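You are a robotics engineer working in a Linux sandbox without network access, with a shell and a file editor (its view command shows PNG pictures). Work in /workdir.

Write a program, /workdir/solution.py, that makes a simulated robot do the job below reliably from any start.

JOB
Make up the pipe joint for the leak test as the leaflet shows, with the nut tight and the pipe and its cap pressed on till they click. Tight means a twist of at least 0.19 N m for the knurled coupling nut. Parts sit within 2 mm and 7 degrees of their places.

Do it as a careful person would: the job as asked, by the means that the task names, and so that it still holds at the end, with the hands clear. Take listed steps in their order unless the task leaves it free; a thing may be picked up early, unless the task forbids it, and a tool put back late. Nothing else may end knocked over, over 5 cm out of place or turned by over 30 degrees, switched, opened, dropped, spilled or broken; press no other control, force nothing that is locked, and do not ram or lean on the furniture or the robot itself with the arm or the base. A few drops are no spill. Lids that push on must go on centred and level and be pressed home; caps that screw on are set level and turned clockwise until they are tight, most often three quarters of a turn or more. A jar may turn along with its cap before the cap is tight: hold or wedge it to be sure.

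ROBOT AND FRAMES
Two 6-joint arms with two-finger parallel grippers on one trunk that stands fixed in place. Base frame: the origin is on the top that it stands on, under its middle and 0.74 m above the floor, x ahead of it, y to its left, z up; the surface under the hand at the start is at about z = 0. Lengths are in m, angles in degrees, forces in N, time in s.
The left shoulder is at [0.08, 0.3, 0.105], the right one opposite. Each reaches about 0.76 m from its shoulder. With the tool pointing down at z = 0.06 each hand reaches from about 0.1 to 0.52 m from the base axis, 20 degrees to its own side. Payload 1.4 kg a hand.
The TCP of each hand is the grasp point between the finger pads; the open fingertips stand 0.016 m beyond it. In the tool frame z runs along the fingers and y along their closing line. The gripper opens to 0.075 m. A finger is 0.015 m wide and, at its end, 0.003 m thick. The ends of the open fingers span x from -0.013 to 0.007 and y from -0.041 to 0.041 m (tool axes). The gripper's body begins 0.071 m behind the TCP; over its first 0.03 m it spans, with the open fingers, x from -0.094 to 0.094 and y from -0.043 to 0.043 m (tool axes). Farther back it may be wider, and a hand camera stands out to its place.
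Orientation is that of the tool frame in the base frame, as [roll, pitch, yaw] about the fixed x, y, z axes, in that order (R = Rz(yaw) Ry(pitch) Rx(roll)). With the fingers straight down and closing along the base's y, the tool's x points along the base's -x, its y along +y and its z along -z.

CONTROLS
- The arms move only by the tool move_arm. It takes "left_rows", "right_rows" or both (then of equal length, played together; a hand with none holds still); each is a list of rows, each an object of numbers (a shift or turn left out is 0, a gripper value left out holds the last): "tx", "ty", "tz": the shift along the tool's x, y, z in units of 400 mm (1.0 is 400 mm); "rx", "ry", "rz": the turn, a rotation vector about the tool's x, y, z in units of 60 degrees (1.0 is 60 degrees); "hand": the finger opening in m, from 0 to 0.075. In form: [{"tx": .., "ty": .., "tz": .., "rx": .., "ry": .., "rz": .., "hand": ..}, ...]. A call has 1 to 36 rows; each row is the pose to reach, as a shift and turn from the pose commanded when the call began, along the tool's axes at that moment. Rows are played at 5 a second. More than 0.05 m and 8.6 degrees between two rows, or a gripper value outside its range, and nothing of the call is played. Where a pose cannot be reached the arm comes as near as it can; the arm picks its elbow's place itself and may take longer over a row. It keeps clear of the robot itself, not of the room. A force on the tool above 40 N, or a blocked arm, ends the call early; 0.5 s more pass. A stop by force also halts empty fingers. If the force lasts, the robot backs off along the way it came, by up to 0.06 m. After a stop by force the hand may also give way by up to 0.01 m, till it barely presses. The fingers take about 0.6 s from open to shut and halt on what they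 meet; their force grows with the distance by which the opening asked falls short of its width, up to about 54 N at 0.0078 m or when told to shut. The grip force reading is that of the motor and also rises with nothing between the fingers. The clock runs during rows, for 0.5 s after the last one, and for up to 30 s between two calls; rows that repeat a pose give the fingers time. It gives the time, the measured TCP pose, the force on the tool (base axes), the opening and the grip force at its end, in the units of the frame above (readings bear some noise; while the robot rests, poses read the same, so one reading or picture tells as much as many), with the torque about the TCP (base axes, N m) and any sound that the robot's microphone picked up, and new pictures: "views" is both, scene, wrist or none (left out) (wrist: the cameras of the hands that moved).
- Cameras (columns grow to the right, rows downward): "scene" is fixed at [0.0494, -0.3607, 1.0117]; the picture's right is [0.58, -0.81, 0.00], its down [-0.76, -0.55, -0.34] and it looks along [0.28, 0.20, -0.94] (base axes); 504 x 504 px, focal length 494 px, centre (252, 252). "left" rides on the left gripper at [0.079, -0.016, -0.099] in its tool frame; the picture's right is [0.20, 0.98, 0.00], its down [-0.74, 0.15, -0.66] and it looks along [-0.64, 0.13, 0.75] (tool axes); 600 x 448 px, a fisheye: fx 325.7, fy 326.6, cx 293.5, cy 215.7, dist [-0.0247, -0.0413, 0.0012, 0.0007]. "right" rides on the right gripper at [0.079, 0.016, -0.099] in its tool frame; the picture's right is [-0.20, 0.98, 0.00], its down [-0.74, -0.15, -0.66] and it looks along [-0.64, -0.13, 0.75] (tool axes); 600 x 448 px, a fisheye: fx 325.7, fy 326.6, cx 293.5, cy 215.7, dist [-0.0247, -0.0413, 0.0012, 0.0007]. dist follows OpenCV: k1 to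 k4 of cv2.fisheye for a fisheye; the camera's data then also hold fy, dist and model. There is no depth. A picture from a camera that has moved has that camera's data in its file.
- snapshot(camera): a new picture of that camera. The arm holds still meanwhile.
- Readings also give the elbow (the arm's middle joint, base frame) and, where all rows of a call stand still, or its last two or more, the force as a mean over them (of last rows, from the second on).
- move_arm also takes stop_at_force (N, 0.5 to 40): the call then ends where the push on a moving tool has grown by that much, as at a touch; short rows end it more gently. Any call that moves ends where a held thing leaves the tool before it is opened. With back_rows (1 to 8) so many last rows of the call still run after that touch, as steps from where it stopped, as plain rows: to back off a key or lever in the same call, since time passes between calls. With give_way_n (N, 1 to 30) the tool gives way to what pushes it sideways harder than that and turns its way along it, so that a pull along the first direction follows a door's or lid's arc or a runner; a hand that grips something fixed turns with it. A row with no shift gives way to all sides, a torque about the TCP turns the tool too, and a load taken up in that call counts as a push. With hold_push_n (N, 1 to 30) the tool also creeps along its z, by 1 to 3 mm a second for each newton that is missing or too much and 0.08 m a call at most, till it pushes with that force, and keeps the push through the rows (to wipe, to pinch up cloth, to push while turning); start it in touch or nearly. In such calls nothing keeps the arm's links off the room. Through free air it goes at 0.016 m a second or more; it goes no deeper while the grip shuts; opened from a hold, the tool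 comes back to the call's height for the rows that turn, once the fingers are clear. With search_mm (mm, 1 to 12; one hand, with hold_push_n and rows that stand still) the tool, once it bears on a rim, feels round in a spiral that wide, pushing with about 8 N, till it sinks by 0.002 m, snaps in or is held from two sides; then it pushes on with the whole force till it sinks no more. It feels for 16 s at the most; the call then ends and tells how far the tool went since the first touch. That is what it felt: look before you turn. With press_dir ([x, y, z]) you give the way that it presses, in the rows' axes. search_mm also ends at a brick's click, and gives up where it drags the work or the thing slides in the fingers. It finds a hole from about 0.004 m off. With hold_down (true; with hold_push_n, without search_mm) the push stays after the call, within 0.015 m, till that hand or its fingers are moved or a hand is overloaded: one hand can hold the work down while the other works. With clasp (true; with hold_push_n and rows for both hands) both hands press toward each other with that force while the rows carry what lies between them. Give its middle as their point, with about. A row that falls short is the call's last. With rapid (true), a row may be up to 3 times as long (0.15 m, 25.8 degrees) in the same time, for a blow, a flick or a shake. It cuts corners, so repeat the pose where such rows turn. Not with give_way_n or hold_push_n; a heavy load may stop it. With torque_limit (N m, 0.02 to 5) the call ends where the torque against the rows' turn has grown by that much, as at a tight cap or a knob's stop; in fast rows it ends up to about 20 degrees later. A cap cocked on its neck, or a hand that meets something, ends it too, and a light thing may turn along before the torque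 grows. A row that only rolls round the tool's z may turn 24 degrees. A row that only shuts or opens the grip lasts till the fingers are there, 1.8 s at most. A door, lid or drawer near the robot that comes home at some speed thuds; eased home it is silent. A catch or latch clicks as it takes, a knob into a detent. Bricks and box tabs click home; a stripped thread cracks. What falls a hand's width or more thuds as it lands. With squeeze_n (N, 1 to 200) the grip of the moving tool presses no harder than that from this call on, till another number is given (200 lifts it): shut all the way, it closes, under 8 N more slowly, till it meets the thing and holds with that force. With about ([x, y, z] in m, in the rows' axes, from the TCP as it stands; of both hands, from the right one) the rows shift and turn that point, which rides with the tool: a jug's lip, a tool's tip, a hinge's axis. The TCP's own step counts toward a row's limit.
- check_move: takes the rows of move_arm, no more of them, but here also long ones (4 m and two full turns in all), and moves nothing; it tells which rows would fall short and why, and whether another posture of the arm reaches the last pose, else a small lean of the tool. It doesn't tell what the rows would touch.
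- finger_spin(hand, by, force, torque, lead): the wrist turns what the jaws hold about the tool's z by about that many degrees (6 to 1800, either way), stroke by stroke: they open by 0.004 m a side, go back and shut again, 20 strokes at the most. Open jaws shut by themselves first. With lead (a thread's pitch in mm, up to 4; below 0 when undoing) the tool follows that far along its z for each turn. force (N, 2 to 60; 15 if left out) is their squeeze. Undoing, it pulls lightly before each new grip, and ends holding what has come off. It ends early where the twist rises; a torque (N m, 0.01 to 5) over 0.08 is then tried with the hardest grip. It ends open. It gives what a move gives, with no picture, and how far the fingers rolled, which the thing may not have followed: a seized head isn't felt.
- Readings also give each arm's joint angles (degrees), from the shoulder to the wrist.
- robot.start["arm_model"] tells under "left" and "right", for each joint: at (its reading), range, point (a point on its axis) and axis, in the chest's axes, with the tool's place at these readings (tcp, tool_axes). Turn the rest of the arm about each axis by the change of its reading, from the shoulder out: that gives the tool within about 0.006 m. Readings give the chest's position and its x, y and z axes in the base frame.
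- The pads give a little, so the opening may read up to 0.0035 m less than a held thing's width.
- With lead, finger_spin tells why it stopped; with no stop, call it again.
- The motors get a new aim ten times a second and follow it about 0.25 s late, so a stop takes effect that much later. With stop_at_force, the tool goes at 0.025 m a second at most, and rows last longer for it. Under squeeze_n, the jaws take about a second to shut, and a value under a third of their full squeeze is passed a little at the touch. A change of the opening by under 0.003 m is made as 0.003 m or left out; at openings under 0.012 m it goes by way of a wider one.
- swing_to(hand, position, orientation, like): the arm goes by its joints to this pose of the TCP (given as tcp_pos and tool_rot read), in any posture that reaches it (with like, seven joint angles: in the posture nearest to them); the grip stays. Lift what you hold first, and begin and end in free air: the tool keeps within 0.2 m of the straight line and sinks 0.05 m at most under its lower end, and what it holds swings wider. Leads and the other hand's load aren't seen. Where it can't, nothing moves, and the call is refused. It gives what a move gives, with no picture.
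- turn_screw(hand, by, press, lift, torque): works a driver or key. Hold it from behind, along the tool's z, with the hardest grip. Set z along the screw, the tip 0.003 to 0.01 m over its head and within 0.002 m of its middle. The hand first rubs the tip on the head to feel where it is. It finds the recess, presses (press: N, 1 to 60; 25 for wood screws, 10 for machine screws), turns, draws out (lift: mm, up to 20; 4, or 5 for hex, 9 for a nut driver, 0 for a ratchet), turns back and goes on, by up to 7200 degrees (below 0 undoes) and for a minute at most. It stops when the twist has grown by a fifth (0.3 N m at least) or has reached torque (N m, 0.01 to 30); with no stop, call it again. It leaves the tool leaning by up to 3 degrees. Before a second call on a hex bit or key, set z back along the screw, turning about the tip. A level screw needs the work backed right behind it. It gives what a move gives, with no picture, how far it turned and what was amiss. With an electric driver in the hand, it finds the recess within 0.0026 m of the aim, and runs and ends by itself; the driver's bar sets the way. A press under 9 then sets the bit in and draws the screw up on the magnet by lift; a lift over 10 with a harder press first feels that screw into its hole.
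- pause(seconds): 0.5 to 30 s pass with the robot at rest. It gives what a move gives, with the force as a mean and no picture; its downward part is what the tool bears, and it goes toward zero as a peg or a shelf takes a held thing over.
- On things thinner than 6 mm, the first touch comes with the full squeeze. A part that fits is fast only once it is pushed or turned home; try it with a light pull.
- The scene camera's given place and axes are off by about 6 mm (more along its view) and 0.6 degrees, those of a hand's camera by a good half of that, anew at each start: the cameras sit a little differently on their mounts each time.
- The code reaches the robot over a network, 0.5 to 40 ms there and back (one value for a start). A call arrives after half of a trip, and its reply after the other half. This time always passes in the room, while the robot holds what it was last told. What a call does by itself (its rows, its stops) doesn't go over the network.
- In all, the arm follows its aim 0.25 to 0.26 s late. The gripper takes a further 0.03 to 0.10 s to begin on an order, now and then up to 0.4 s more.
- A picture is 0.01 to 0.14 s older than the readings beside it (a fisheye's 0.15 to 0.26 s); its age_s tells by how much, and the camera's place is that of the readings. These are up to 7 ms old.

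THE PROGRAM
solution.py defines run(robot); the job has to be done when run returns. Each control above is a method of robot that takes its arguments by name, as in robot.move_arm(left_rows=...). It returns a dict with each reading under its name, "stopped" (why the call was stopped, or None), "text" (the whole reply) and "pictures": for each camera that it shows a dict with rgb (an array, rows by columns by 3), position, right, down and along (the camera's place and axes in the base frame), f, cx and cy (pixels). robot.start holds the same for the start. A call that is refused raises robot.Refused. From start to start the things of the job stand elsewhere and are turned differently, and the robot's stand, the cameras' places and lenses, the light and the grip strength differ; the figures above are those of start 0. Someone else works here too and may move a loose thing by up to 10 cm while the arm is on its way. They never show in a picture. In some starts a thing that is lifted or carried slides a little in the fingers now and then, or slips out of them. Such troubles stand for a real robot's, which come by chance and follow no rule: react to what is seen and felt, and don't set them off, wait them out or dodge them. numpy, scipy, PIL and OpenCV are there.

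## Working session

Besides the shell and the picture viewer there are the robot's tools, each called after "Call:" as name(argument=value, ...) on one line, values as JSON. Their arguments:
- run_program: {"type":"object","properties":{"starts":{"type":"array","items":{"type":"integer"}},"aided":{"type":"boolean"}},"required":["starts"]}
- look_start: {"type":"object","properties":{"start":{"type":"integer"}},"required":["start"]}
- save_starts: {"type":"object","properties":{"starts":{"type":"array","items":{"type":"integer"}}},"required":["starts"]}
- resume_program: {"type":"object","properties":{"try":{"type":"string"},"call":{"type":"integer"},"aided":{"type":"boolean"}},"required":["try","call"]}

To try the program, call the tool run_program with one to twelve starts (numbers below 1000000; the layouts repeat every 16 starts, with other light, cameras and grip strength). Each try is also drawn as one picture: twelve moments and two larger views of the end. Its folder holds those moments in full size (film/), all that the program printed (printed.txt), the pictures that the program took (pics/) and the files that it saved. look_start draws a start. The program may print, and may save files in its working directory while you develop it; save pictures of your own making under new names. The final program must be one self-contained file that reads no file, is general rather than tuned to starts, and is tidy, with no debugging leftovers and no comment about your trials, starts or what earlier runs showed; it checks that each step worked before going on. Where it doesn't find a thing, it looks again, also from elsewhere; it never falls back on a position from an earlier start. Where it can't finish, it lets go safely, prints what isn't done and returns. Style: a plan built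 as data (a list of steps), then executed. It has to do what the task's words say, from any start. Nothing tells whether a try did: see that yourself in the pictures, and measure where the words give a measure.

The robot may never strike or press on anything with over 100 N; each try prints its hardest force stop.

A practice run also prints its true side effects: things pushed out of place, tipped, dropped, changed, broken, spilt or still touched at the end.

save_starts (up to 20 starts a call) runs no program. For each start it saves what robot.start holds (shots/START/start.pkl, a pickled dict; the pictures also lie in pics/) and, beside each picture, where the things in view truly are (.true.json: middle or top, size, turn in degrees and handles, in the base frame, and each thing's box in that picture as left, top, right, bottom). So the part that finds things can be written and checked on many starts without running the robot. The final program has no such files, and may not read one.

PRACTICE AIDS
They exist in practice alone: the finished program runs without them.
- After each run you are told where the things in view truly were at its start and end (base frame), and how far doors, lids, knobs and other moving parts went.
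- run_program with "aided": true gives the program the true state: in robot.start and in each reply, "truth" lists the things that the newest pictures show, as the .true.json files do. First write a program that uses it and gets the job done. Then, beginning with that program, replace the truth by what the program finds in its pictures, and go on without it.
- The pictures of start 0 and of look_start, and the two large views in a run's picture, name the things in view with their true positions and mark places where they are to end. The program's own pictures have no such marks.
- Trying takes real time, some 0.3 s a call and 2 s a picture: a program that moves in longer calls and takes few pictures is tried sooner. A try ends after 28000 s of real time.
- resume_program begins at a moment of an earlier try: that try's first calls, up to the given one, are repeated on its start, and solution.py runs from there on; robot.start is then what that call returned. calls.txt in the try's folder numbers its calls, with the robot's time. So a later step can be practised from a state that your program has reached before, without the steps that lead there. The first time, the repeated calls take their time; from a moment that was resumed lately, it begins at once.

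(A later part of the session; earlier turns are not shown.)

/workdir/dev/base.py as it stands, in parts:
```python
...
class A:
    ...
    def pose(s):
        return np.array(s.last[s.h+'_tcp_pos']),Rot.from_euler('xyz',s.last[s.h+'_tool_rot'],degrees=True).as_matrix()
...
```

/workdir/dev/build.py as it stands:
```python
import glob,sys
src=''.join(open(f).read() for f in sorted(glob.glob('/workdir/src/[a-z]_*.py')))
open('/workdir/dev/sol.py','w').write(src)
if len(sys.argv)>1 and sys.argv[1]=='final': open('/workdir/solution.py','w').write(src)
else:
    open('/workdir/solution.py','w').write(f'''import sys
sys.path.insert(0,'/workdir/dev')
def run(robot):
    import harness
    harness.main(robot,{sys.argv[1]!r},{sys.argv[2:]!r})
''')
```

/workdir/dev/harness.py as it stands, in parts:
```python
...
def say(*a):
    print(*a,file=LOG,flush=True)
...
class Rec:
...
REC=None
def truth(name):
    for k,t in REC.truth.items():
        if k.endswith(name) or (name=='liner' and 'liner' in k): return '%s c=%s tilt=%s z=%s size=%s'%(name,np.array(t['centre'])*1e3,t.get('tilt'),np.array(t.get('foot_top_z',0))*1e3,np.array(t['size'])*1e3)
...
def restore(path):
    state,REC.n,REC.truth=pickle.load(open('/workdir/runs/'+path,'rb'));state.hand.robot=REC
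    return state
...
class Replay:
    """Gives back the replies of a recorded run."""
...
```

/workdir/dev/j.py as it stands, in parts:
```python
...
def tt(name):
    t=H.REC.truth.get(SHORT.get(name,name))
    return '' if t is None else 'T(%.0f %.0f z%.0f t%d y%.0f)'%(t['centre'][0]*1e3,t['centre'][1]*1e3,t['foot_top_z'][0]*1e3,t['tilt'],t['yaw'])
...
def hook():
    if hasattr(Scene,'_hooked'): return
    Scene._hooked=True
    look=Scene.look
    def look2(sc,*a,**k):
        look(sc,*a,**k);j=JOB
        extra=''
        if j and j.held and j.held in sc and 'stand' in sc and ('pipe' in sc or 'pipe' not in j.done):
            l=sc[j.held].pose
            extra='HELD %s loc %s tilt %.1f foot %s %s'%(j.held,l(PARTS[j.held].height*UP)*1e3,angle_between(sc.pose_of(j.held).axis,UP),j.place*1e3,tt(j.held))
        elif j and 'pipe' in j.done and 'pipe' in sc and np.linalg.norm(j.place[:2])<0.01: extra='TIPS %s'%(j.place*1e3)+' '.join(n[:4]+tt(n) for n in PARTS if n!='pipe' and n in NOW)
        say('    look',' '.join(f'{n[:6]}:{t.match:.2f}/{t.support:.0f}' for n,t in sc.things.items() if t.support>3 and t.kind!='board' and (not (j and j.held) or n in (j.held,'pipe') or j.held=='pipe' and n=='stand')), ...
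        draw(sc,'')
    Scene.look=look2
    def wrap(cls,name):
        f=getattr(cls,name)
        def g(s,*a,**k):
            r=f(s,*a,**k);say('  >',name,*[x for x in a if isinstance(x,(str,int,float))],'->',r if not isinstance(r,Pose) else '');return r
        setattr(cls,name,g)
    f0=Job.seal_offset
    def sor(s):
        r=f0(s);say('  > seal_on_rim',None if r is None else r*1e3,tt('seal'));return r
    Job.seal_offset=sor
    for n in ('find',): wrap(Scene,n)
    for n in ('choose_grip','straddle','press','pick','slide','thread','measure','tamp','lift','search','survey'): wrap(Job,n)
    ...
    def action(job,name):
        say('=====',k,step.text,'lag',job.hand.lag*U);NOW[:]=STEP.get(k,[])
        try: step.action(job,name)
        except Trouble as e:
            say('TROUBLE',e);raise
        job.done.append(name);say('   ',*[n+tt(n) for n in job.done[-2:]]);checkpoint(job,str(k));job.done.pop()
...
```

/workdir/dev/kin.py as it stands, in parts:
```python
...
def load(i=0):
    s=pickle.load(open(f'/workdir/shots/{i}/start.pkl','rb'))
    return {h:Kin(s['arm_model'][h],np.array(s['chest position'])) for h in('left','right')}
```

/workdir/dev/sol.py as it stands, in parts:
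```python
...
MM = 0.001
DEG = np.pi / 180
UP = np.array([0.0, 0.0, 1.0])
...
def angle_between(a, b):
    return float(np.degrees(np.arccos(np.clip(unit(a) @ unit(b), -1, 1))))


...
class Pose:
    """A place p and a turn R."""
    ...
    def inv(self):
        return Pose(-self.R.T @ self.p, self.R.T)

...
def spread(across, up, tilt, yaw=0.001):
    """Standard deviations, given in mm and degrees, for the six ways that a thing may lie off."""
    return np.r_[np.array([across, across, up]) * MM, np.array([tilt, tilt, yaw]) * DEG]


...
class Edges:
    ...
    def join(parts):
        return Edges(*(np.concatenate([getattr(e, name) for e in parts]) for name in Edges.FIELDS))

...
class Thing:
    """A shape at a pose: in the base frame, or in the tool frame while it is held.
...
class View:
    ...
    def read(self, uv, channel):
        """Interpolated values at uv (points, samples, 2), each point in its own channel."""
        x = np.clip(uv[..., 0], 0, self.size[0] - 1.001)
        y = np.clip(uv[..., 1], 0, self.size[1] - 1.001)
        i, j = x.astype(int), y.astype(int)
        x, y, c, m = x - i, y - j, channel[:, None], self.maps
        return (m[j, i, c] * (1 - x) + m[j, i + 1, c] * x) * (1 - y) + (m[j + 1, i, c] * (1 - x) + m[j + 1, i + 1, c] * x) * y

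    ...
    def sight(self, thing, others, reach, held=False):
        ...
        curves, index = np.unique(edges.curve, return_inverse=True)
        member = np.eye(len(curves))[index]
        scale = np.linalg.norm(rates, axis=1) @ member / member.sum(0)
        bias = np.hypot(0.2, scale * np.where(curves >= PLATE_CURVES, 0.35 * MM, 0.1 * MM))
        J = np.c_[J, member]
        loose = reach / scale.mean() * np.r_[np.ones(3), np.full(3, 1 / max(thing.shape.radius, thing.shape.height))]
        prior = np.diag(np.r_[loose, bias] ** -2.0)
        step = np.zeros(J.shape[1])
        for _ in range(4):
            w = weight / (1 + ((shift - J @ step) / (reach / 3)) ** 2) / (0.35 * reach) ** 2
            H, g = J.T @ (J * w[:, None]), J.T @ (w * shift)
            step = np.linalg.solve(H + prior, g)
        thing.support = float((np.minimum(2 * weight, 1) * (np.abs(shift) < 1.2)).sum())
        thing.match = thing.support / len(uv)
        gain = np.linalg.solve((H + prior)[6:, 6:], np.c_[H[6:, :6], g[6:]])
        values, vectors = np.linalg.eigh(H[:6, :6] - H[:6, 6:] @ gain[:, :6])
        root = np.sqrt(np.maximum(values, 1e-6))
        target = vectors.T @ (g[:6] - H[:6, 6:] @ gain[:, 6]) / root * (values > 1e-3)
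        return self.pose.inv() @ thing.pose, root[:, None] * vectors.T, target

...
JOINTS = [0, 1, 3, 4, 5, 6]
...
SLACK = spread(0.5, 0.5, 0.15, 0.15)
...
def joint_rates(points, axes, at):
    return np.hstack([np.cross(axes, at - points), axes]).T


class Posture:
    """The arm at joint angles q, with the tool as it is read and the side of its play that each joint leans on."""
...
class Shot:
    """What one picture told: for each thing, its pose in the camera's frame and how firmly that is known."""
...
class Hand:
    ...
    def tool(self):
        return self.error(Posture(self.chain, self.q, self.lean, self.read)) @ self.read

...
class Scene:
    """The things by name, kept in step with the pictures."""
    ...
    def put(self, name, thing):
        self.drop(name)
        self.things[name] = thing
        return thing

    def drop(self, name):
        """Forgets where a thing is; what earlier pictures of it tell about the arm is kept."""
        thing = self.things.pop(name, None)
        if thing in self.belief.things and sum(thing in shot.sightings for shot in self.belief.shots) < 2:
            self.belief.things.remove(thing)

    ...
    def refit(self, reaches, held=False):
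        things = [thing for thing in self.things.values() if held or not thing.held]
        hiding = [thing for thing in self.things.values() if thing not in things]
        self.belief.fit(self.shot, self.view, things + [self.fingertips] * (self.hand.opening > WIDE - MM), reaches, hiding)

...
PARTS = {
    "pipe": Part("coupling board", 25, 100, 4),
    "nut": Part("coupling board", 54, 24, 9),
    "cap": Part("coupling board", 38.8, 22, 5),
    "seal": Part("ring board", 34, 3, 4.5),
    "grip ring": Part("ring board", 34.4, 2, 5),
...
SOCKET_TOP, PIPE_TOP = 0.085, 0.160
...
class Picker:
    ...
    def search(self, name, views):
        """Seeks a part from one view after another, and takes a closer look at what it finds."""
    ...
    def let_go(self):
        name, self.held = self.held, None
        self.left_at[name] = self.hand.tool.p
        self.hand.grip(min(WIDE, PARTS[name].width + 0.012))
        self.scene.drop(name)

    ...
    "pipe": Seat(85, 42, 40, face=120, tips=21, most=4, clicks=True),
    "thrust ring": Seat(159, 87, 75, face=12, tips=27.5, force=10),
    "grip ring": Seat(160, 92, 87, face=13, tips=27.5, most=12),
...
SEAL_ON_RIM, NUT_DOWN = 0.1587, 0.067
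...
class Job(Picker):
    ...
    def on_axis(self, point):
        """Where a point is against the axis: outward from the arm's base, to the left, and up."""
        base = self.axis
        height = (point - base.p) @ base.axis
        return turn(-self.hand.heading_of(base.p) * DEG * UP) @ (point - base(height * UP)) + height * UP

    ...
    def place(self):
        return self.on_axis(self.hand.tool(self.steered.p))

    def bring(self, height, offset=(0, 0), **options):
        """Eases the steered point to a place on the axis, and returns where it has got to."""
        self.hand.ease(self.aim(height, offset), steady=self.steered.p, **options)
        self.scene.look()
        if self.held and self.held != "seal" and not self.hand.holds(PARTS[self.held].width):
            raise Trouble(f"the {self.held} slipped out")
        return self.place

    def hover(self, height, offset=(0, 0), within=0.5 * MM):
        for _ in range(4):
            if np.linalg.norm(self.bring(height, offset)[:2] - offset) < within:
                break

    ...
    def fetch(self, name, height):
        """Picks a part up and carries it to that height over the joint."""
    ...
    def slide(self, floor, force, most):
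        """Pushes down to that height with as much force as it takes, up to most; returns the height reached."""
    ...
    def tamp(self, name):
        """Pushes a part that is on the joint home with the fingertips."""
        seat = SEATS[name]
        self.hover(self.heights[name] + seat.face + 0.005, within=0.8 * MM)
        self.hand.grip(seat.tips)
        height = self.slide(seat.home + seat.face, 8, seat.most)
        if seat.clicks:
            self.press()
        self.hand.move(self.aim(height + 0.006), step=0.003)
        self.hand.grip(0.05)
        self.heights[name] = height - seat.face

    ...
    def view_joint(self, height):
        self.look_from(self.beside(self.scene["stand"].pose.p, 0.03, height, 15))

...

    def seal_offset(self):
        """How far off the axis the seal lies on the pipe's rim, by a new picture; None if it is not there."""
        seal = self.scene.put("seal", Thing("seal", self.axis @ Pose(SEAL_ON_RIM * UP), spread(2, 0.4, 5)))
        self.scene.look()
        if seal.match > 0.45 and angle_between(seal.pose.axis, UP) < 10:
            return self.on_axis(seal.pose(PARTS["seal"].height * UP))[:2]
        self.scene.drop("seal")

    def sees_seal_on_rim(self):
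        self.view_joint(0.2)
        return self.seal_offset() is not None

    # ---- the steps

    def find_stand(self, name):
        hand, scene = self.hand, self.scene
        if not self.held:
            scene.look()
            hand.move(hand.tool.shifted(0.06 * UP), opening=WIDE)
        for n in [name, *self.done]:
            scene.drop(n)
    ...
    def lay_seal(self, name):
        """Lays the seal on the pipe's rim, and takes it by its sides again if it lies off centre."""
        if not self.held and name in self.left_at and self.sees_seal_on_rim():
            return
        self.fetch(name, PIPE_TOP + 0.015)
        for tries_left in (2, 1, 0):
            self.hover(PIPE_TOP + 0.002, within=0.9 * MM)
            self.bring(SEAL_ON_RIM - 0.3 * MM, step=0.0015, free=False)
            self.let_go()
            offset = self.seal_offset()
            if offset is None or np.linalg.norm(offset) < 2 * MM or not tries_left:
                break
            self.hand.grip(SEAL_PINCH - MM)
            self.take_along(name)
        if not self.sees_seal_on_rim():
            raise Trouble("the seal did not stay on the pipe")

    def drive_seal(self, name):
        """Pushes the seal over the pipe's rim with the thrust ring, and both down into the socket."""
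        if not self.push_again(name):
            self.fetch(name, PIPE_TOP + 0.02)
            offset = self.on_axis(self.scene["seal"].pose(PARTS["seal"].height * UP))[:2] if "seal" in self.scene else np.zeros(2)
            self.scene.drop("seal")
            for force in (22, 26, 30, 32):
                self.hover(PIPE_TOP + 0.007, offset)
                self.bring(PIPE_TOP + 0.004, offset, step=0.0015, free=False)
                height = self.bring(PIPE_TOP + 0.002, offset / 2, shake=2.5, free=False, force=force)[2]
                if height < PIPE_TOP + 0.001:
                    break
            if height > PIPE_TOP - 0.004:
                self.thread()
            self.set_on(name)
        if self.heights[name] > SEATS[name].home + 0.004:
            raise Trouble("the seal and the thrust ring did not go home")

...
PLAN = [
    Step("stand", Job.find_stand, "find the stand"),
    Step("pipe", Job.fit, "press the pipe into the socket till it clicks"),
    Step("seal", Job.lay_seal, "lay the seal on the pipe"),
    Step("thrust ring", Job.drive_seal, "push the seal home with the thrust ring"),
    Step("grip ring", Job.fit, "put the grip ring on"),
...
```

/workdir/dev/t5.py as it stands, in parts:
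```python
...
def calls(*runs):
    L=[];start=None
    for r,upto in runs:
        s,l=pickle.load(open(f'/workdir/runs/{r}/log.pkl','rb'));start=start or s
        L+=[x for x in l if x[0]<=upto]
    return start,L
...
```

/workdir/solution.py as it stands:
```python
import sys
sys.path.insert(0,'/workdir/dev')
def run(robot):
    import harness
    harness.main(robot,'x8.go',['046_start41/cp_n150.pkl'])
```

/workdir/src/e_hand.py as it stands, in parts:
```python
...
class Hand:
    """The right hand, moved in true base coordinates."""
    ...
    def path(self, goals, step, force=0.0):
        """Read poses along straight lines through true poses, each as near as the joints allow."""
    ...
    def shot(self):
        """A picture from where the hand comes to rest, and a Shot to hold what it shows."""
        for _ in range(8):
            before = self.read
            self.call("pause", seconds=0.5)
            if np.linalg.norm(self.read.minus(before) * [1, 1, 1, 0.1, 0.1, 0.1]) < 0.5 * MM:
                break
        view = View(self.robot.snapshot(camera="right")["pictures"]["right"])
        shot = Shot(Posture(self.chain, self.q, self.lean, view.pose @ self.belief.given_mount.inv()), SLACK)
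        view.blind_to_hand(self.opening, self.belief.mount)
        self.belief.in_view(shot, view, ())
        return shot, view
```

```bash
cd /workdir/dev; python l2.py 48 158 235 | cut -c1-200 | sed 's/thrust ring loc//; s/tilt/t/'; python l2.py 48 260 300 | tail -3 | cut -c1-220
```

```text
    look pipe:0.95/90 thrust:0.54/115 HELD  [-0.35 -0.02 14.95] t 0.5 foot [  0.44   1.86 179.19] T(368 -198 z177 t1 y-127)
#159 13 z191.5 F-0,-0,-0 o32.9/58 @161 | pip.89/77 thr.54/115  [-.3 -.0 14.9] t .1 foot [ -2.3 . 166.9] T(366 -201 z165 t0 y-128)
#162 9 z191.5 F0,0,1 o32.9/58 @164 | pip.93/82 thr.54/115  [-.3 -.0 14.9] t .3 foot [ -1.7 1.4 167.0] T(366 -199 z166 t0 y-127)
#165 9 z190.8 F-1,-1,-2 o32.9/58 @167 | pip.92/81 thr.54/115  [-.3 -.0 14.9] t .0 foot [ -2.3 .0 166.2] T(366 -200 z165 t0 y-127)
#168 9 z192.2 F0,-1,1 o32.9/58 @170 | pip.96/88 thr.54/115  [-.3 -.0 14.9] t .2 foot [ -.9 1.2 167.5] T(366 -199 z166 t0 y-127)
#171 11 z189.7 F1,1,1 o32.9/58 @173 | pip.92/85 thr.54/115  [-.3 -.0 14.9] t .4 foot [ -1.6 -.3 164.8] T(367 -201 z164 t0 y-127)
#174 31 z179.9 F0,0,20 o32.9/58 @176 | pip.96/71 thr.54/115  [-.3 -.0 14.9] t 1.5 foot [ -5.2 -.2 159.3] T(363 -202 z155 t8 y-127)
#177 29 z183.9 F0,-1,1 o32.9/58 @179 | pip.95/72 thr.54/115  [-.3 -.0 14.9] t .7 foot [ -3.5 .5 159.6] T(365 -200 z155 t9 y-126)
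#180 10 z184.6 F-0,-0,-0 o32.9/58 @182 | pip.82/75 thr.54/115  [-.3 -.0 14.9] t .7 foot [ -1.9 .8 16.4] T(366 -199 z156 t9 y-126)
#183 9 z184.9 F-1,-0,-2 o32.9/58 @185 | pip.83/85 thr.54/115  [-.3 -.0 14.9] t .4 foot [ -1.5 .7 16.3] T(367 -199 z156 t9 y-126)
#186 9 z185.1 F-1,0,0 o32.9/58 @188 | pip.85/86 thr.54/115  [-.3 -.0 14.9] t .5 foot [ -1.3 .7 16.6] T(367 -200 z156 t9 y-126)
#189 15 z183.8 F-2,-0,0 o32.9/58 @191 | pip.85/79 thr.54/115  [-.3 -.0 14.9] t .8 foot [ -1.1 .5 159.5] T(367 -200 z155 t10 y-126)
#192 36 z171.6 F2,1,14 o32.9/58
#193 4 z171.2 F-0,0,10 o32.9/58 @195 | pip.87/86 thr.54/115  [-.3 -.0 14.9] t .8 foot [ -1.7 .5 149.1] T(367 -200 z145 t9 y-126)
  > thread -> None
#196 13 z170.9 F-2,0,17 o32.9/58 @198 | pip.79/79 thr.54/115  [-.3 -.0 14.9] t 2.1 foot [ -1.2 .5 148.8] T(367 -200 z144 t9 y-126)
#199 13 z168.2 F-1,-1,21 o32.9/58 @201 | pip.79/80 thr.54/115  [-.3 -.0 14.9] t 2.1 foot [ -1.3 .4 148.5] T(367 -200 z144 t9 y-126)
#202 13 z164.0 F-3,-1,23 o32.9/58 @204 | pip.84/94 thr.54/115  [-.3 -.0 14.9] t 1.9 foot [ -.9 -. 148.0] T(367 -200 z144 t9 y-127)
#205 13 z162.6 F-3,-1,26 o32.9/58 @207 | pip.80/98 thr.54/115  [-.3 -.0 14.9] t 1.8 foot [ -1.1 .3 147.5] T(367 -200 z143 t9 y-126)
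#208 13 z160.3 F-4,-1,30 o32.9/58 @210 | pip.84/98 thr.54/115  [-.3 -.0 14.9] t 1.8 foot [ -1.3 .8 145.8] T(367 -200 z142 t9 y-126)
#211 36 z167.3 F0,-0,4 o32.9/58
#212 2 z167.3 F1,-0,3 o32.9/58 @214 | pip.91/105 thr.54/115  [-.3 -.0 14.9] t .4 foot [ -1.9 .4 143.3] T(367 -200 z140 t7 y-126)
  > slide 0.08700000000000001 10 26 -> 0.1458608404627485
#215 4 h45.7 z164.3 F-1,0,1 o45.8/0
#216 16 z184.6 F1,-0,0 o45.8/0 @218 | sta.77/117 pip.76/107 nut1.00/65 gri1.00/55 lin.84/31 TIPS [ 2.3 .8 163.3]sealT(367 -200 z135 t7 y-120) thruT(367 -200 z140 t7 y-126)
#219 9 z184.9 F-2,-1,-1 o45.8/0 @221 | sta.80/123 pip.78/110 nut1.00/73 gri1.00/55 lin.86/32 TIPS [ 1.4 -.5 164.0]sealT(367 -200 z135 t7 y-120) thruT(367 -200 z140 t7 y-126)
#222 9 z184.3 F-0,0,0 o45.8/0 @224 | sta.76/116 pip.79/111 nut1.00/73 gri1.00/55 lin.89/33 TIPS [ 1.0 -.4 163.2]sealT(367 -200 z135 t7 y-120) thruT(367 -200 z140 t7 y-126)
#225 9 z184.2 F-1,-0,-0 o45.8/0 @227 | sta.79/120 pip.79/111 nut1.00/74 gri1.00/55 lin.89/33 TIPS [ .1 .7 163.4]sealT(367 -200 z135 t7 y-120) thruT(367 -200 z140 t7 y-126)
#228 4 h27.5 z185.1 F-1,-0,-1 o27.8/0
#229 20 z174.5 F-0,-1,11 o27.8/0 @231 | sta.78/122 pip.81/92 nut1.00/75 gri1.00/55 lin.92/34 TIPS [ -2.4 -.0 154.9]sealT(367 -200 z134 t8 y-120) thruT(367 -200 z139 t8 y-126)
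#232 14 z166.6 F-1,-1,14 o27.8/0 @234 | sta.72/118 pip.77/83 nut1.00/70 gri1.00/57 lin.92/34 TIPS [ -2.4 .0 147.4]sealT(367 -200 z126 t8 y-120) thruT(367 -200 z131 t8 y-126)
#235 14 z149.4 F2,0,12 o27.8/0
    sealT(367 -200 z70 t0 y-120) thrust ringT(367 -199 z75 t0 y-126)
== checkpoint 3 call 263
#264 9 z201.3 F1,1,0 o49.9/0 @266 | sta.74/111 pip.89/107 nut.98/89 gri1.00/52 lin.89/33
```

```bash
cd /workdir/dev; python l2.py 46_42 100 140 | cut -c1-200 | sed 's/seal loc//; s/tilt/t/; s/sta\..*TIPS/TIPS/' | grep -v "^#[0-9]* [23] h3"; grep -h "seal_on_rim" ../runs/046_*/log.txt ../runs/040_*/log.txt | sed 's/  > seal_on_rim//' | tr '\n' ';' | sed 's/ y-[0-9]*//g; s/  */ /g' | cut -c1-2200
```

```text
#102 12 z52.7 F1,0,-1 o33.1/1 @104 | sea.71/122  [-.9 .0 5.3] t 1.0 foot [ 63.9 232.2 35.9] T(350 39 z36 t1 y-90)
  > lift seal -> True
  > pick seal -> None
#105 17 z189.2 F2,0,1 o33.1/1 @107 | pip.87/109 sea.70/122  [-.8 .5 5.3] t .8 foot [ -.3 2.7 175.4 ] T(366 -198 z175 t0 y-122)
#108 13 z176.0 F0,0,-0 o33.1/1 @110 | pip.87/103 sea.70/122  [-.8 .5 5.3] t .3 foot [ .1 -.4 162.1] T(367 -201 z163 t1 y-122)
#111 11 z172.9 F1,1,2 o33.1/1 @113 | pip.87/110 sea.70/122  [-.8 .5 5.3] t .4 foot [ .2 -.3 158.9] T(367 -201 z159 t1 y-122)
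#114 4 h46.0 z172.7 F2,-0,0 o46.4/0 @116 | TIPS [ -1.2 -1.0 148.5 ]sealT(367 -201 z158 t1 y-122)
  > seal_on_rim [-1.88 -0.94] T(367 -201 z158 t1 y-122)
#117 4 h31.8 z172.7 F1,-0,0 o32.3/51
#118 10 z174.7 F-1,0,1 o33.1/0 stopped in row 4 (right hand): the held thing left the tool @121 | pip.84/99  [ .8 -. 4.2] t .1 foot [ -.9 -.8 161.2] T(367 -201 z157 t5 y-122)
#122 9 z174.2 F0,0,1 o32.7/6 @124 | pip.87/102  [ .8 -. 4.2] t .4 foot [ -.9 -1.1 161.1] T(367 -201 z157 t5 y-122)
#125 9 z174.2 F-1,-1,-3 o32.7/6 @127 | pip.87/102  [ .8 -. 4.2] t .4 foot [ -1. -1.2 161.0] T(367 -201 z157 t5 y-122)
#128 9 z174.5 F1,-1,0 o32.3/5 @130 | pip.85/99  [ .8 -. 4.2] t .5 foot [ -.9 -.9 161.2] T(367 -201 z157 t5 y-121)
#131 12 z174.5 F2,-0,0 o32.7/5 @134 | pip.87/102  [ .8 -. 4.2] t 1.0 foot [ -.3 -1.0 161.2] T(367 -201 z157 t4 y-121)
#135 4 h46.0 z174.5 F-1,-0,-1 o46.4/0 @137 | TIPS [ .6 -.5 15.1]sealT(367 -201 z157 t4 y-121)
  > seal_on_rim [-0.88 -0.94] T(367 -201 z157 t4 y-121)
#138 5 z204.9 F1,0,1 o46.4/0
 [-0.94 0.9 ] T(367 -200 z158 t1); [-0.46 0.53] T(367 -200 z158 t1); [-0.57 0.64] T(367 -200 z158 t1); [-0.39 0.41] T(367 -200 z158 t1); [-0.33 -0.06] T(318 -200 z157 t2); [-0.83 -0.07] T(318 -200 z157 t2); [0.11 0.4 ] T(318 -200 z159 t1); [-0.34 0.16] T(318 -200 z159 t1); [-0.23 -0.75] T(318 -201 z159 t1); [ 0.32 -0.86] T(318 -201 z159 t1); [ 2.63 -1.02] T(369 -201 z157 t5); [2.88 0.89] T(368 -199 z155 t9); None T(371 -197 z153 t14); None T(371 -197 z153 t14); None T(371 -197 z153 t14); None T(371 -197 z153 t14); None T(371 -197 z153 t14); [-1.88 -0.94] T(367 -201 z158 t1); [-0.88 -0.94] T(367 -201 z157 t4); [-0.39 -1.06] T(367 -201 z157 t4); [-0. -0.72] T(367 -201 z158 t1); [ 0.26 -0.83] T(367 -201 z158 t1); [ 0.33 -0.24] T(318 -200 z158 t1); [-0.26 -0.14] T(318 -200 z158 t1); [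 0.04 -0.04] T(367 -200 z158 t0); [-0.77 0.07] T(367 -200 z158 t0); [-0.41 -0.63] T(367 -201 z158 t3); [-0.46 -1.12] T(367 -201 z158 t3); [-0.17 -0.89] T(368 -201 z157 t4); [-0.25 -1.02] T(368 -201 z157 t4); [-0.2 0.63] T(368 -199 z158 t1); [-0.28 0.44] T(368 -199 z158 t1); [-0.19 -0.35] T(368 -200 z158 t1); [ 0.66 -0.39] T(368 -200 z158 t1); [1.07 0.18] T(368 -200 z157 t4); [ 0.36 -0.14] T(368 -200 z157 t4); [-0.1 -0.84] T(318 -201 z158 t2); [-0.46 -0.64] T(318 -201 z158 t2); [0.24 0.25] T(368 -200 z158 t2); [0.69 0.41] T(368 -200 z158 t2); [-1.16 0.25] T(366 -200 z158 t0); [-0.82 0.31] T(366 -200 z158 t0); [-0.65 0.27] T(367 -200 z158 t1); [-0.75 0.27] T(367 -200 z158 t1); [-1.51 -0.71] T(317 -201 z158 t1); [-1.17 -0.35] T(317 -201 z158 t1); [0.73 0.29] T(318 -200 z159 t1); [-0.73 -0.07] T(318 -200 z159 t1); [0.94 0.97] T(318 -199 z158 t3); [0.78 0.36] T(318 -199 z158 t3); [ 1.03 -0.2 ] T(369 -200 z158 t3); [ 1.38 -0.32] T(369 -200 z158 t3);
```

```bash
cd /workdir/dev; python l2.py 49 176 222 | cut -c1-200 | sed 's/thrust ring loc//; s/tilt/t/; s/sta\..*TIPS/TIPS/'; grep -n "=====" ../runs/040_start1/log.txt | tail -1
```

```text
    look pipe:0.97/103 thrust:0.58/123 HELD  [ 0.08  0.08 13.9 ] t 0.3 foot [  0.92   1.03 180.13] T(368 -198 z178 t0 y-127)
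#178 13 z191.1 F-0,-0,-1 o32.9/58 @180 | pip.91/91 thr.58/123  [ .0 .0 13.9 ] t .4 foot [ 1.7 .5 167.5] T(369 -199 z166 t0 y-128)
#181 9 z190.6 F-2,-0,-2 o32.9/58 @183 | pip.92/91 thr.58/123  [ .0 .0 13.9 ] t .4 foot [ 1.7 1.9 167.1] T(369 -197 z165 t0 y-127)
#184 10 z190.6 F-1,-0,1 o32.9/58 @186 | pip.94/92 thr.58/123  [ .0 .0 13.9 ] t .8 foot [ 1.8 1.8 167.1] T(369 -198 z165 t1 y-127)
#187 31 z182.1 F0,-1,21 o32.9/58 @189 | pip.90/84 thr.58/123  [ .0 .0 13.9 ] t .5 foot [ -.1 .5 163.7 ] T(367 -200 z163 t0 y-127)
#190 30 z188.1 F0,-0,3 o32.9/58 @192 | pip.95/88 thr.58/123  [ .0 .0 13.9 ] t .1 foot [ -.1 .5 164.3] T(368 -200 z163 t0 y-127)
#193 11 z190.4 F-2,-0,-1 o32.9/58 @195 | pip.95/91 thr.58/123  [ .0 .0 13.9 ] t .3 foot [ 1.1 1.5 166.5] T(368 -198 z165 t0 y-128)
#196 9 z190.9 F1,0,1 o32.9/58 @198 | pip.93/91 thr.58/123  [ .0 .0 13.9 ] t .1 foot [ 1.1 1.9 167.1] T(368 -198 z166 t0 y-127)
#199 9 z190.7 F1,-0,1 o32.9/58 @201 | pip.93/91 thr.58/123  [ .0 .0 13.9 ] t .4 foot [ 1.3 1.6 166.9] T(368 -198 z165 t0 y-127)
#202 10 z190.2 F-1,1,2 o32.9/58 @204 | pip.92/88 thr.58/123  [ .0 .0 13.9 ] t .8 foot [ 1.3 .6 166.1] T(369 -199 z165 t1 y-127)
#205 35 z179.1 F1,-0,23 o32.9/58 @207 | pip.88/68 thr.58/123  [ .0 .0 13.9 ] t 1.5 foot [ -4.4 .7 155.8] T(367 -200 z163 t0 y-128)
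#208 20 z184.5 F-3,-1,20 o32.9/58 @210 | pip.96/87 thr.58/123  [ .0 .0 13.9 ] t 3.8 foot [ -.6 -.0 163.8] T(366 -200 z162 t4 y-128)
#211 11 z181.9 F-3,-1,21 o32.9/58 @213 | pip.93/87 thr.58/123  [ .0 .0 13.9 ] t 2.6 foot [ -.4 .0 163.4] T(366 -200 z162 t2 y-128)
#214 13 z179.2 F-4,-1,24 o32.9/58 @216 | pip.97/91 thr.58/123  [ .0 .0 13.9 ] t 2.8 foot [ -.5 -.1 163.3] T(366 -200 z162 t2 y-128)
#217 13 z178.4 F-3,-2,27 o32.9/58 @219 | pip.94/88 thr.58/123  [ .0 .0 13.9 ] t 2.8 foot [ -.5 -.1 163.4] T(366 -200 z162 t2 y-128)
#220 12 z188.3 F1,0,4 o32.9/58 stops so far: 1, the hardest at 40 N | stopped in row 5 (right hand): the force on the tool passed its limit at 40 N (the readings are from after the stop) @222 | pip.96
198:===== 3 push the seal home with the thrust ring
```

```bash
cd /workdir/dev; cat > ld.py <<'EOF'
import glob,pickle,sys
from harness import *
rows=[]
for d in sorted(glob.glob('/workdir/runs/046_*')):
    try: job,n,_=pickle.load(open(d+'/cp_8.pkl','rb'))
    except FileNotFoundError: continue
    st,log=pickle.load(open(d+'/log.pkl','rb'))
    R=[(np.radians(r['right_joint angles'])[JOINTS],np.array(r['right_ft_force']),np.array(r['right_ft_torque'])) for n,name,kw,r in log if name=='pause']
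    Q=np.array([r[0] for r in R]);b=job.hand.belief
    print(d[-2:],'sag',b.errors[6:12]/DEG,end=' ')
    X=[];Y=[]
    for s in b.shots:
        i=np.abs(Q-s.posture.q).sum(1).argmin();F,T=R[i][1:]
        if len(s.sightings)<2: continue
        p=s.posture;J=joint_rates(p.points,p.axes,p.tool.p)
        tau=J.T@np.r_[F,T]
        rows.append((F,T,tau,J,s.slack,b.errors[6:12],int(d[-2:])))
        if F[2]>8: X.append((J@(tau*b.errors[6:12]))[2]);Y.append(s.slack[2])
    print('z slack/pred',np.sum(np.array(X)*Y)/np.sum(np.square(X)),len(X))
pickle.dump(rows,open('/tmp/ld.pkl','wb'))
L=[r for r in rows if r[0][2]>8]
for r in L[::9]: print(r[0],r[1],'slack',r[4]*U,'pred',r[3]@(r[2]*r[5])*U)
w=1/SLACK
A=np.vstack([w[:,None]*r[3]*r[2] for r in L]);y=np.concatenate([w*r[4] for r in L])
k=np.linalg.lstsq(A,y,rcond=None)[0];print('k deg/Nm',k/DEG,'rms before',np.std([r[4] for r in L],0)*U,'after',np.std([r[4]-r[3]@(r[2]*k) for r in L],0)*U)
Fr=[r for r in rows if np.linalg.norm(r[0])<4]
print('free',len(Fr),np.std([r[4] for r in Fr],0)*U,np.std([r[4]-r[3]@(r[2]*k) for r in Fr],0)*U, 'F',np.std([r[0] for r in Fr],0))
EOF
python ld.py
```

```text
36 sag [ 0.    0.09 -0.02  0.18  0.24  0.  ] z slack/pred 0.6566440266887634 13
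37 sag [ 0.    0.06  0.    0.44  0.17 -0.  ] z slack/pred 0.843989938717104 12
38 sag [ 0.    0.08 -0.04  0.12  0.38  0.  ] z slack/pred 0.7478711102309071 19
39 sag [ 0.    0.07 -0.04  0.14  0.38  0.  ] z slack/pred 2.5010389732822955 9
40 sag [ 0.    0.07 -0.08  0.27  0.19  0.  ] z slack/pred -2.7328480048801573 18
42 sag [ 0.    0.08 -0.12  0.15  0.52  0.  ] z slack/pred -1.4310910964468573 16
43 sag [ 0.    0.09 -0.15  0.2   0.2  -0.  ] z slack/pred -0.8765786470024776 19
44 sag [ 0.    0.07 -0.04  0.25  0.25 -0.  ] z slack/pred 3.032836737293898 16
45 sag [ 0.    0.09 -0.15  0.07  0.08 -0.  ] z slack/pred -0.7697353327220412 23
46 sag [ 0.    0.08 -0.1   0.24  0.19  0.  ] z slack/pred -2.71087829733946 17
47 sag [ 0.    0.1  -0.22  0.26  0.17 -0.  ] z slack/pred -0.6176172550844308 26
[-0.5  0.4 18.4] [ 0.   -0.22 -0.04] slack [ 1.41  1.66  3.56  0.56 -0.9   0.07] pred [-0.14  0.04  2.28  0.2  -0.57  0.01]
[-2.2 -1.1  9.6] [-0.02 -0.05  0.02] slack [ 0.21  0.53  0.8   0.14 -0.09  0.1 ] pred [-0.77 -0.25  1.29  0.04 -0.17 -0.  ]
[ 0.5  0.5 11.3] [ 0.01 -0.04 -0.02] slack [ 1.31  0.5   1.49  0.22 -0.17 -0.04] pred [ 1.21  0.42  1.46  0.19 -0.55  0.01]
[-1.6  0.1 12.4] [-0.03 -0.11 -0.03] slack [-0.53  0.61  0.08  0.03 -0.21  0.03] pred [-0.57 -0.19  0.59  0.06 -0.14  0.  ]
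[-1.5  0.3 11.8] [-0.02 -0.12  0.01] slack [ 0.07  0.18  0.39  0.07 -0.07  0.01] pred [-0.49 -0.18  0.54  0.07 -0.16  0.  ]
[-2.4 -0.7 12.6] [ 0.   -0.06  0.04] slack [ 0.37 -0.06  1.15  0.09 -0.15  0.01] pred [-0.64 -0.14  0.34  0.08 -0.12  0.01]
[-1.  -0.1 10. ] [ 0.01 -0.09  0.  ] slack [-0.24  0.5   0.51  0.01 -0.16  0.09] pred [-0.83 -0.3  -0.11  0.    0.01  0.  ]
[-0.5 -1.  12. ] [0.02 0.03 0.03] slack [ 0.24 -0.18  0.57  0.05 -0.12 -0.  ] pred [-1.07 -0.47 -0.09 -0.03  0.04 -0.  ]
[ 0.   0.3 10.2] [-0.03  0.03 -0.01] slack [ 1.01 -0.01  1.12 -0.07 -0.37  0.05] pred [-1.21 -0.35 -0.98  0.    0.06  0.01]
[-0.8 -0.2 12.7] [-0.01  0.08  0.01] slack [ 1.5  -0.25  2.01 -0.04 -0.27 -0.07] pred [-1.36 -0.39 -1.28  0.    0.06  0.02]
[0.9 0.2 9.3] [-0.02 -0.04  0.01] slack [ 0.09  0.54 -0.58  0.06 -0.15  0.07] pred [-1.34 -0.47 -1.01 -0.03  0.06 -0.  ]
[-0.8 -0.4 12.7] [ 0.02 -0.15 -0.04] slack [ 0.73  0.33  1.02  0.13 -0.18 -0.11] pred [-1.53 -0.52 -1.83 -0.03  0.06 -0.01]
[-1.4 -1.   9.6] [-0.01 -0.06  0.04] slack [-0.03  0.38  0.83  0.01 -0.14  0.09] pred [-0.56 -0.23  0.31  0.01 -0.04 -0.  ]
[-0.7 -0.4 10.4] [-0.08  0.03  0.  ] slack [ 0.57 -0.09  1.49  0.14 -0.13 -0.05] pred [ 0.04  0.01  0.29  0.07 -0.2  -0.  ]
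[-1.7 -0.3 13.6] [ 0.12 -0.03  0.02] slack [ 0.44 -0.37 -0.45 -0.04 -0.25 -0.04] pred [-2.33 -0.74 -1.17 -0.04  0.16  0.01]
[-0.1  0.3  8.3] [-0.07  0.13  0.01] slack [-0.08 -0.01  0.55 -0.05 -0.11  0.04] pred [-1.35 -0.45 -0.39 -0.03  0.09  0.  ]
[ 0.4 -0.8 18.4] [-0.04  0.09 -0.01] slack [ 0.62 -0.1   1.08  0.01 -0.27 -0.01] pred [-2.71 -0.95 -0.78 -0.08  0.19 -0.  ]
[-0.1 -0.6 15.3] [-0.04  0.1  -0.05] slack [ 0.25  0.02  1.19  0.02 -0.23 -0.03] pred [-1.53 -0.58 -0.11 -0.01 -0.01 -0.01]
[ 0.  -0.9 19. ] [ 0.08 -0.12  0.05] slack [ 1.73 -0.15  3.17  0.4  -0.83 -0.17] pred [-3.68 -1.19 -3.37 -0.13  0.38 -0.  ]
[ 0.   0.  13.5] [0.02 0.11 0.05] slack [ 0.12 -0.02  0.65  0.09 -0.07 -0.08] pred [-3.17 -1.   -1.51 -0.09  0.32  0.  ]
[-0.1 -0.4 14.7] [ 0.03 -0.07  0.05] slack [ 1.08  0.24  0.16  0.11 -0.14 -0.02] pred [-2.76 -0.91 -3.16 -0.1   0.29 -0.  ]
k deg/Nm [0.18 0.02 0.03 0.18 0.07 0.03] rms before [0.72 0.47 1.01 0.12 0.23 0.07] after [0.55 0.44 0.84 0.12 0.18 0.06]
free 1235 [0.36 0.34 0.39 0.06 0.09 0.07] [0.45 0.39 0.43 0.07 0.12 0.07] F [0.98 0.84 0.93]
```

```bash
cd /workdir; python - <<'EOF'
p='/workdir/src/e_hand.py';s=open(p).read()
s=s.replace('''        shot = Shot(Posture(self.chain, self.q, self.lean, view.pose @ self.belief.given_mount.inv()), SLACK)
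''','''        posture = Posture(self.chain, self.q, self.lean, view.pose @ self.belief.given_mount.inv())
        shot = Shot(posture, SLACK * (1 + (self.force[2] / 8) ** 2))
''')
open(p,'w').write(s)
EOF
cd dev; python build.py j.go 0 99; cat > ld2.py <<'EOF'
import sys,os,glob,pickle
import harness as H, j
from harness import *
from multiprocessing import Pool
class Div(Exception): pass
def one(a):
    run,cp,k=a;os.chdir('/tmp');H.LOG=open('/dev/null','w')
    rp=Replay(run);H.REC=Rec(rp)
    try: job=restore(run+'/'+cp)
    except FileNotFoundError: return []
    n0=rp.calls[0][0]-1;rp.i=H.REC.n-n0;out=[]
    if 'cp_n' in cp: return []
    shot=Hand.shot
    def look2(sc,*a,**kw):
        LOOK(sc,*a,**kw)
        if job.held and job.held in sc and job.hand.force[2]>6:
            t=H.REC.truth[j.SHORT.get(job.held,job.held)]
            out.append((run[-2:],H.REC.n,job.hand.force[2],*(sc.shot.slack*U),(job.place[2]-t['foot_top_z'][0])*1e3,t['tilt']))
    Scene.look=look2
    try: PLAN[k].action(job,PLAN[k].name)
    except Exception as e: pass
    return out
LOOK=Scene.look
if __name__=='__main__':
    A=[(os.path.basename(d),'cp_%d.pkl'%(k-1),k) for d in sorted(glob.glob('/workdir/runs/046_*')) for k in (3,7)]
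    with Pool(os.cpu_count()) as p: R=sum(p.map(one,A,1),[])
    R=sorted(R,key=lambda r:r[2]);X=np.array([r[2:] for r in R])
    for lo,hi in ((6,9),(9,12),(12,15),(15,18),(18,21),(21,35)):
        x=X[(X[:,0]>=lo)&(X[:,0]<hi)]
        if len(x): print(lo,hi,len(x),'mean',x.mean(0)[1:8],'sd',x.std(0)[1:8])
    for r in R[-14:]: print(r[0],r[1],np.array(r[2:]))
EOF
nproc; time python ld2.py
```

```text
2
6 9 14 mean [ 0.46  0.46  0.71  0.08 -0.05  0.01  2.05] sd [0.68 0.28 0.59 0.1  0.23 0.1  3.02]
9 12 34 mean [ 0.78  0.38  1.06  0.11 -0.4  -0.03  0.74] sd [1.17 0.46 0.82 0.1  0.39 0.09 0.87]
12 15 47 mean [ 1.16  0.32  1.65  0.12 -0.42 -0.06  1.35] sd [0.83 0.58 0.71 0.13 0.22 0.1  0.99]
15 18 7 mean [ 0.85  0.02  2.78  0.24 -0.94 -0.11  1.26] sd [0.74 0.31 1.8  0.18 0.54 0.09 1.02]
18 21 10 mean [ 1.44  0.75  4.17  0.39 -0.98 -0.09  2.13] sd [0.86 0.61 1.78 0.21 0.41 0.1  1.56]
21 35 2 mean [ 2.2   0.72  7.11  0.59 -1.57 -0.13  3.77] sd [1.02 0.05 0.21 0.09 0.13 0.11 0.39]
45 454 [17.7   2.11 -0.1   5.47  0.09 -1.44 -0.1   1.8   0.  ]
43 143 [17.9   1.81  0.53  1.92  0.3  -0.79 -0.07  1.21  3.  ]
47 492 [18.    2.11  0.96  1.92  0.29 -0.73 -0.1   1.28  1.  ]
47 187 [18.2   0.77  0.28  1.84  0.15 -0.24 -0.04  5.23 11.  ]
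36 176 [18.4   1.13  1.79  4.57  0.62 -1.12  0.07  3.22  1.  ]
47 190 [18.6   0.49  0.19  5.04  0.35 -0.85 -0.07  4.65 10.  ]
46 174 [18.9   0.38  0.38  2.98  0.03 -0.54  0.    1.4   7.  ]
47 152 [19.    2.17 -0.04  5.97  0.61 -1.44 -0.24  0.68  0.  ]
46 156 [19.1   2.2   0.36  2.66  0.19 -0.79 -0.1   1.81  9.  ]
38 461 [19.2   0.77  0.63  3.48  0.54 -1.06 -0.17  0.86  0.  ]
43 442 [19.8   1.25  1.14  7.24  0.62 -1.51 -0.26  1.3   1.  ]
47 495 [20.2   3.08  1.76  5.99  0.54 -1.53 -0.04  0.9   1.  ]
47 167 [22.9   3.22  0.67  7.32  0.69 -1.7  -0.24  3.37  8.  ]
47 193 [22.9   1.19  0.77  6.91  0.5  -1.43 -0.02  4.16  8.  ]
real	1m49.436s
user	3m36.389s
sys	0m0.445s
```

```bash
cd /workdir/dev; cat > tr.py <<'EOF'
import sys,re,glob,numpy as np
for f in sorted(sum([glob.glob('/workdir/runs/%03d_*/log.txt'%int(a)) for a in sys.argv[1:]],[])):
    out=[];on=False;F=0;seal=''
    for l in open(f):
        m=re.search(r'seal_on_rim \[(.*?)\]',l)
        if m: seal='%.1f,%.1f'%tuple(map(float,m.group(1).split()))
        m=re.search(r' F \[(\S+), (\S+), (\S+)\]',l)
        if m: F=float(m.group(3))
        m=re.search(r'HELD thrust ring loc \[(.*?)\] tilt (\S+) foot \[(.*?)\] T\(\S+ \S+ z(\S+) t(\d+)',l)
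        if m:
            p=[float(x) for x in m.group(3).split()]
            if abs(p[0])<10 and p[2]<170: out.append((F,p,int(m.group(4)),int(m.group(5))))
    s=[]
    for k,(F,p,z,t) in enumerate(out):
        if F>6:
            q=out[k-1]
            s.append('(%.1f,%.1f z%d)->%.0fN(%.1f,%.1f z%d t%d)'%(q[1][0],q[1][1],q[2],F,p[0],p[1],z,t))
        if z<150: break
    print(f.split('/')[-2][:3]+f.split('start')[-1][:2].strip('/'),'seal',seal,' '.join(s)[:330])
EOF
python tr.py 40 46
```

```text
0401 seal -0.3,0.4 (0.1,0.2 z163)->19N(-1.6,-0.5 z159 t0)
04010 seal 0.7,-0.4 
04011 seal 0.4,-0.1 (1.4,-0.5 z165)->20N(1.2,0.1 z160 t5) (0.4,-1.5 z163)->19N(-2.6,-1.4 z160 t1) (-0.2,-0.1 z159)->13N(-0.6,0.0 z155 t3) (0.1,-0.2 z157)->12N(0.2,-0.1 z154 t0) (0.2,-0.1 z154)->14N(0.2,-0.0 z150 t1) (0.2,-0.0 z150)->15N(0.1,0.2 z136 t0)
04012 seal -0.5,-0.6 (-0.8,0.0 z164)->17N(-1.5,0.5 z158 t0) (-0.6,-0.2 z158)->13N(-0.5,-0.2 z151 t1) (-0.5,-0.2 z151)->13N(-0.7,0.2 z141 t2)
04013 seal  
04014 seal 0.7,0.4 (0.5,-0.7 z164)->11N(-1.4,0.1 z143 t2)
04015 seal -0.8,0.3 (-0.2,0.5 z163)->12N(-0.9,0.4 z144 t2)
04018 seal -0.8,0.3 (-1.0,-0.3 z164)->7N(-1.2,-0.0 z134 t4)
0406 seal -1.2,-0.3 
0407 seal -0.7,-0.1 (-2.1,0.2 z164)->18N(-1.4,0.5 z158 t1) (-0.0,0.7 z158)->10N(-0.7,0.7 z147 t0)
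0408 seal 0.8,0.4 
0409 seal 1.4,-0.3 (1.7,-0.3 z164)->10N(-1.5,0.4 z140 t4)
04636 seal -0.5,0.5 (-1.2,1.3 z163)->18N(-1.8,0.7 z158 t1)
04637 seal -0.4,0.4 (-1.8,0.5 z165)->9N(-1.5,-0.1 z139 t3)
04638 seal -0.8,-0.1 (-1.8,0.3 z164)->18N(-1.3,0.9 z159 t0) (-0.3,0.5 z159)->11N(-0.5,0.6 z149 t0)
04639 seal -0.3,0.2 
04640 seal 0.3,-0.9 (-0.5,-0.7 z164)->11N(-1.0,0.7 z144 t3)
04641 seal 2.9,0.9 
04642 seal -0.4,-1.1 (0.0,-0.7 z164)->10N(-1.7,-0.0 z141 t0)
04643 seal 0.3,-0.8 (-1.2,-0.5 z164)->18N(-1.1,0.1 z157 t3) (-0.5,-0.3 z152)->8N(-0.2,0.2 z135 t3)
04644 seal -0.3,-0.1 (-0.0,-0.4 z164)->10N(-1.7,-0.4 z144 t4)
04645 seal -0.8,0.1 (-0.6,0.5 z163)->15N(-1.7,0.6 z149 t3)
04646 seal -0.5,-1.1 (-2.2,-0.9 z166)->19N(-5.1,-0.1 z155 t9) (-0.8,-0.1 z155)->12N(-0.7,0.1 z149 t10)
04647 seal -0.2,-1.0 (-0.1,-0.9 z164)->19N(-0.9,-0.7 z163 t0) (-1.5,-0.4 z162)->23N(-5.7,-0.9 z156 t8) (0.3,0.3 z157)->15N(-0.7,-0.2 z149 t10)
```

```bash
cd /workdir; python - <<'EOF'
p='/workdir/src/e_hand.py';s=open(p).read()
s=s.replace('''        shot = Shot(posture, SLACK * (1 + (self.force[2] / 8) ** 2))
''','''        strain = min(max(self.force[2], 0) / 8, 3) ** 2  # bearing down bends the arm up, and the readings miss that
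        shot = Shot(posture, SLACK * (1 + strain))
        shot.slack[2] = 0.8 * MM * strain
''')
open(p,'w').write(s)
p='/workdir/src/h_joint.py';s=open(p).read()
def rep(a,b):
    global s
    assert s.count(a)==1,a
    s=s.replace(a,b)
rep('''        for _ in range(4):
            if np.linalg.norm(self.bring(height, offset)[:2] - offset) < within:
                break
''','''        """Like bring, but tries again, a little less particular each time, till the place is hit."""
        for ease in (1, 1, 1.3, 1.6, 2, 2.4, 2.8):
            if np.linalg.norm((self.bring(height, offset) - [*offset, height]) * [1, 1, 0.25]) < ease * within:
                break
''')
a=s.index('        """Lays the seal on');b=s.index('        if not self.sees_seal_on_rim():\n            raise')
s=s[:a]+'''        """Lets the seal go just over the pipe's rim, where it centres itself."""
        if not self.held and name in self.left_at and self.sees_seal_on_rim():
            return
        self.fetch(name, PIPE_TOP + 0.015)
        self.hover(PIPE_TOP + 0.001)
        self.let_go()
'''+s[b:]
a=s.index('    def seal_offset');b=s.index('    # ---- the steps')
s=s[:a]+'''    def sees_seal_on_rim(self):
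        self.view_joint(0.2)
        seal = self.scene.put("seal", Thing("seal", self.axis @ Pose(SEAL_ON_RIM * UP), spread(2, 0.6, 5)))
        self.scene.refit((8, 5, 3, 2, 2))
        if seal.match < 0.45 or angle_between(seal.pose.axis, UP) > 12:
            self.scene.drop("seal")
        return "seal" in self.scene

'''+s[b:]
rep('''            offset = self.on_axis(self.scene["seal"].pose(PARTS["seal"].height * UP))[:2] if "seal" in self.scene else np.zeros(2)
            self.scene.drop("seal")
            for force in (22, 26, 30, 32):
                self.hover(PIPE_TOP + 0.007, offset)
                self.bring(PIPE_TOP + 0.004, offset, step=0.0015, free=False)
                height = self.bring(PIPE_TOP + 0.002, offset / 2, shake=2.5, free=False, force=force)[2]
''','''            for force in (22, 26, 30, 32):
                self.hover(PIPE_TOP + 0.0055, offset)
                height = self.bring(PIPE_TOP + 0.002, offset / 2, shake=2.5, free=False, force=force)[2]
''')
rep('''            self.fetch(name, PIPE_TOP + 0.02)
''','''            offset = np.zeros(2)
            if "seal" in self.scene:
                offset = self.on_axis(self.scene["seal"].pose(PARTS["seal"].height * UP))[:2] * 0.7
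            self.fetch(name, PIPE_TOP + 0.02)
            self.scene.drop("seal")
''')
rep('face=12, tips=27.5, force=10)','face=12, tips=27.5, force=10, most=18)')
rep("self.slide(seat.home + seat.face, 8, seat.most)","self.slide(seat.home + seat.face, 8, 26 if seat.force else seat.most)")
open(p,'w').write(s)
p='/workdir/dev/j.py';s=open(p).read()
a=s.index('    f0=Job.seal_offset');b=s.index("    for n in ('find',)")
s=s[:a]+'''    f0=Job.sees_seal_on_rim
    def sor(s):
        r=f0(s);say('  > seal_on_rim',r and s.on_axis(s.scene['seal'].pose(0.003*UP))[:2]*1e3,r and '%.2f'%s.scene['seal'].match,tt('seal'));return r
    Job.sees_seal_on_rim=sor
'''+s[b:]
open(p,'w').write(s)
EOF
python dev/build.py j.go 0 3; cp dev/sol.py dev/sol50.py
```

```text
(no output)
```

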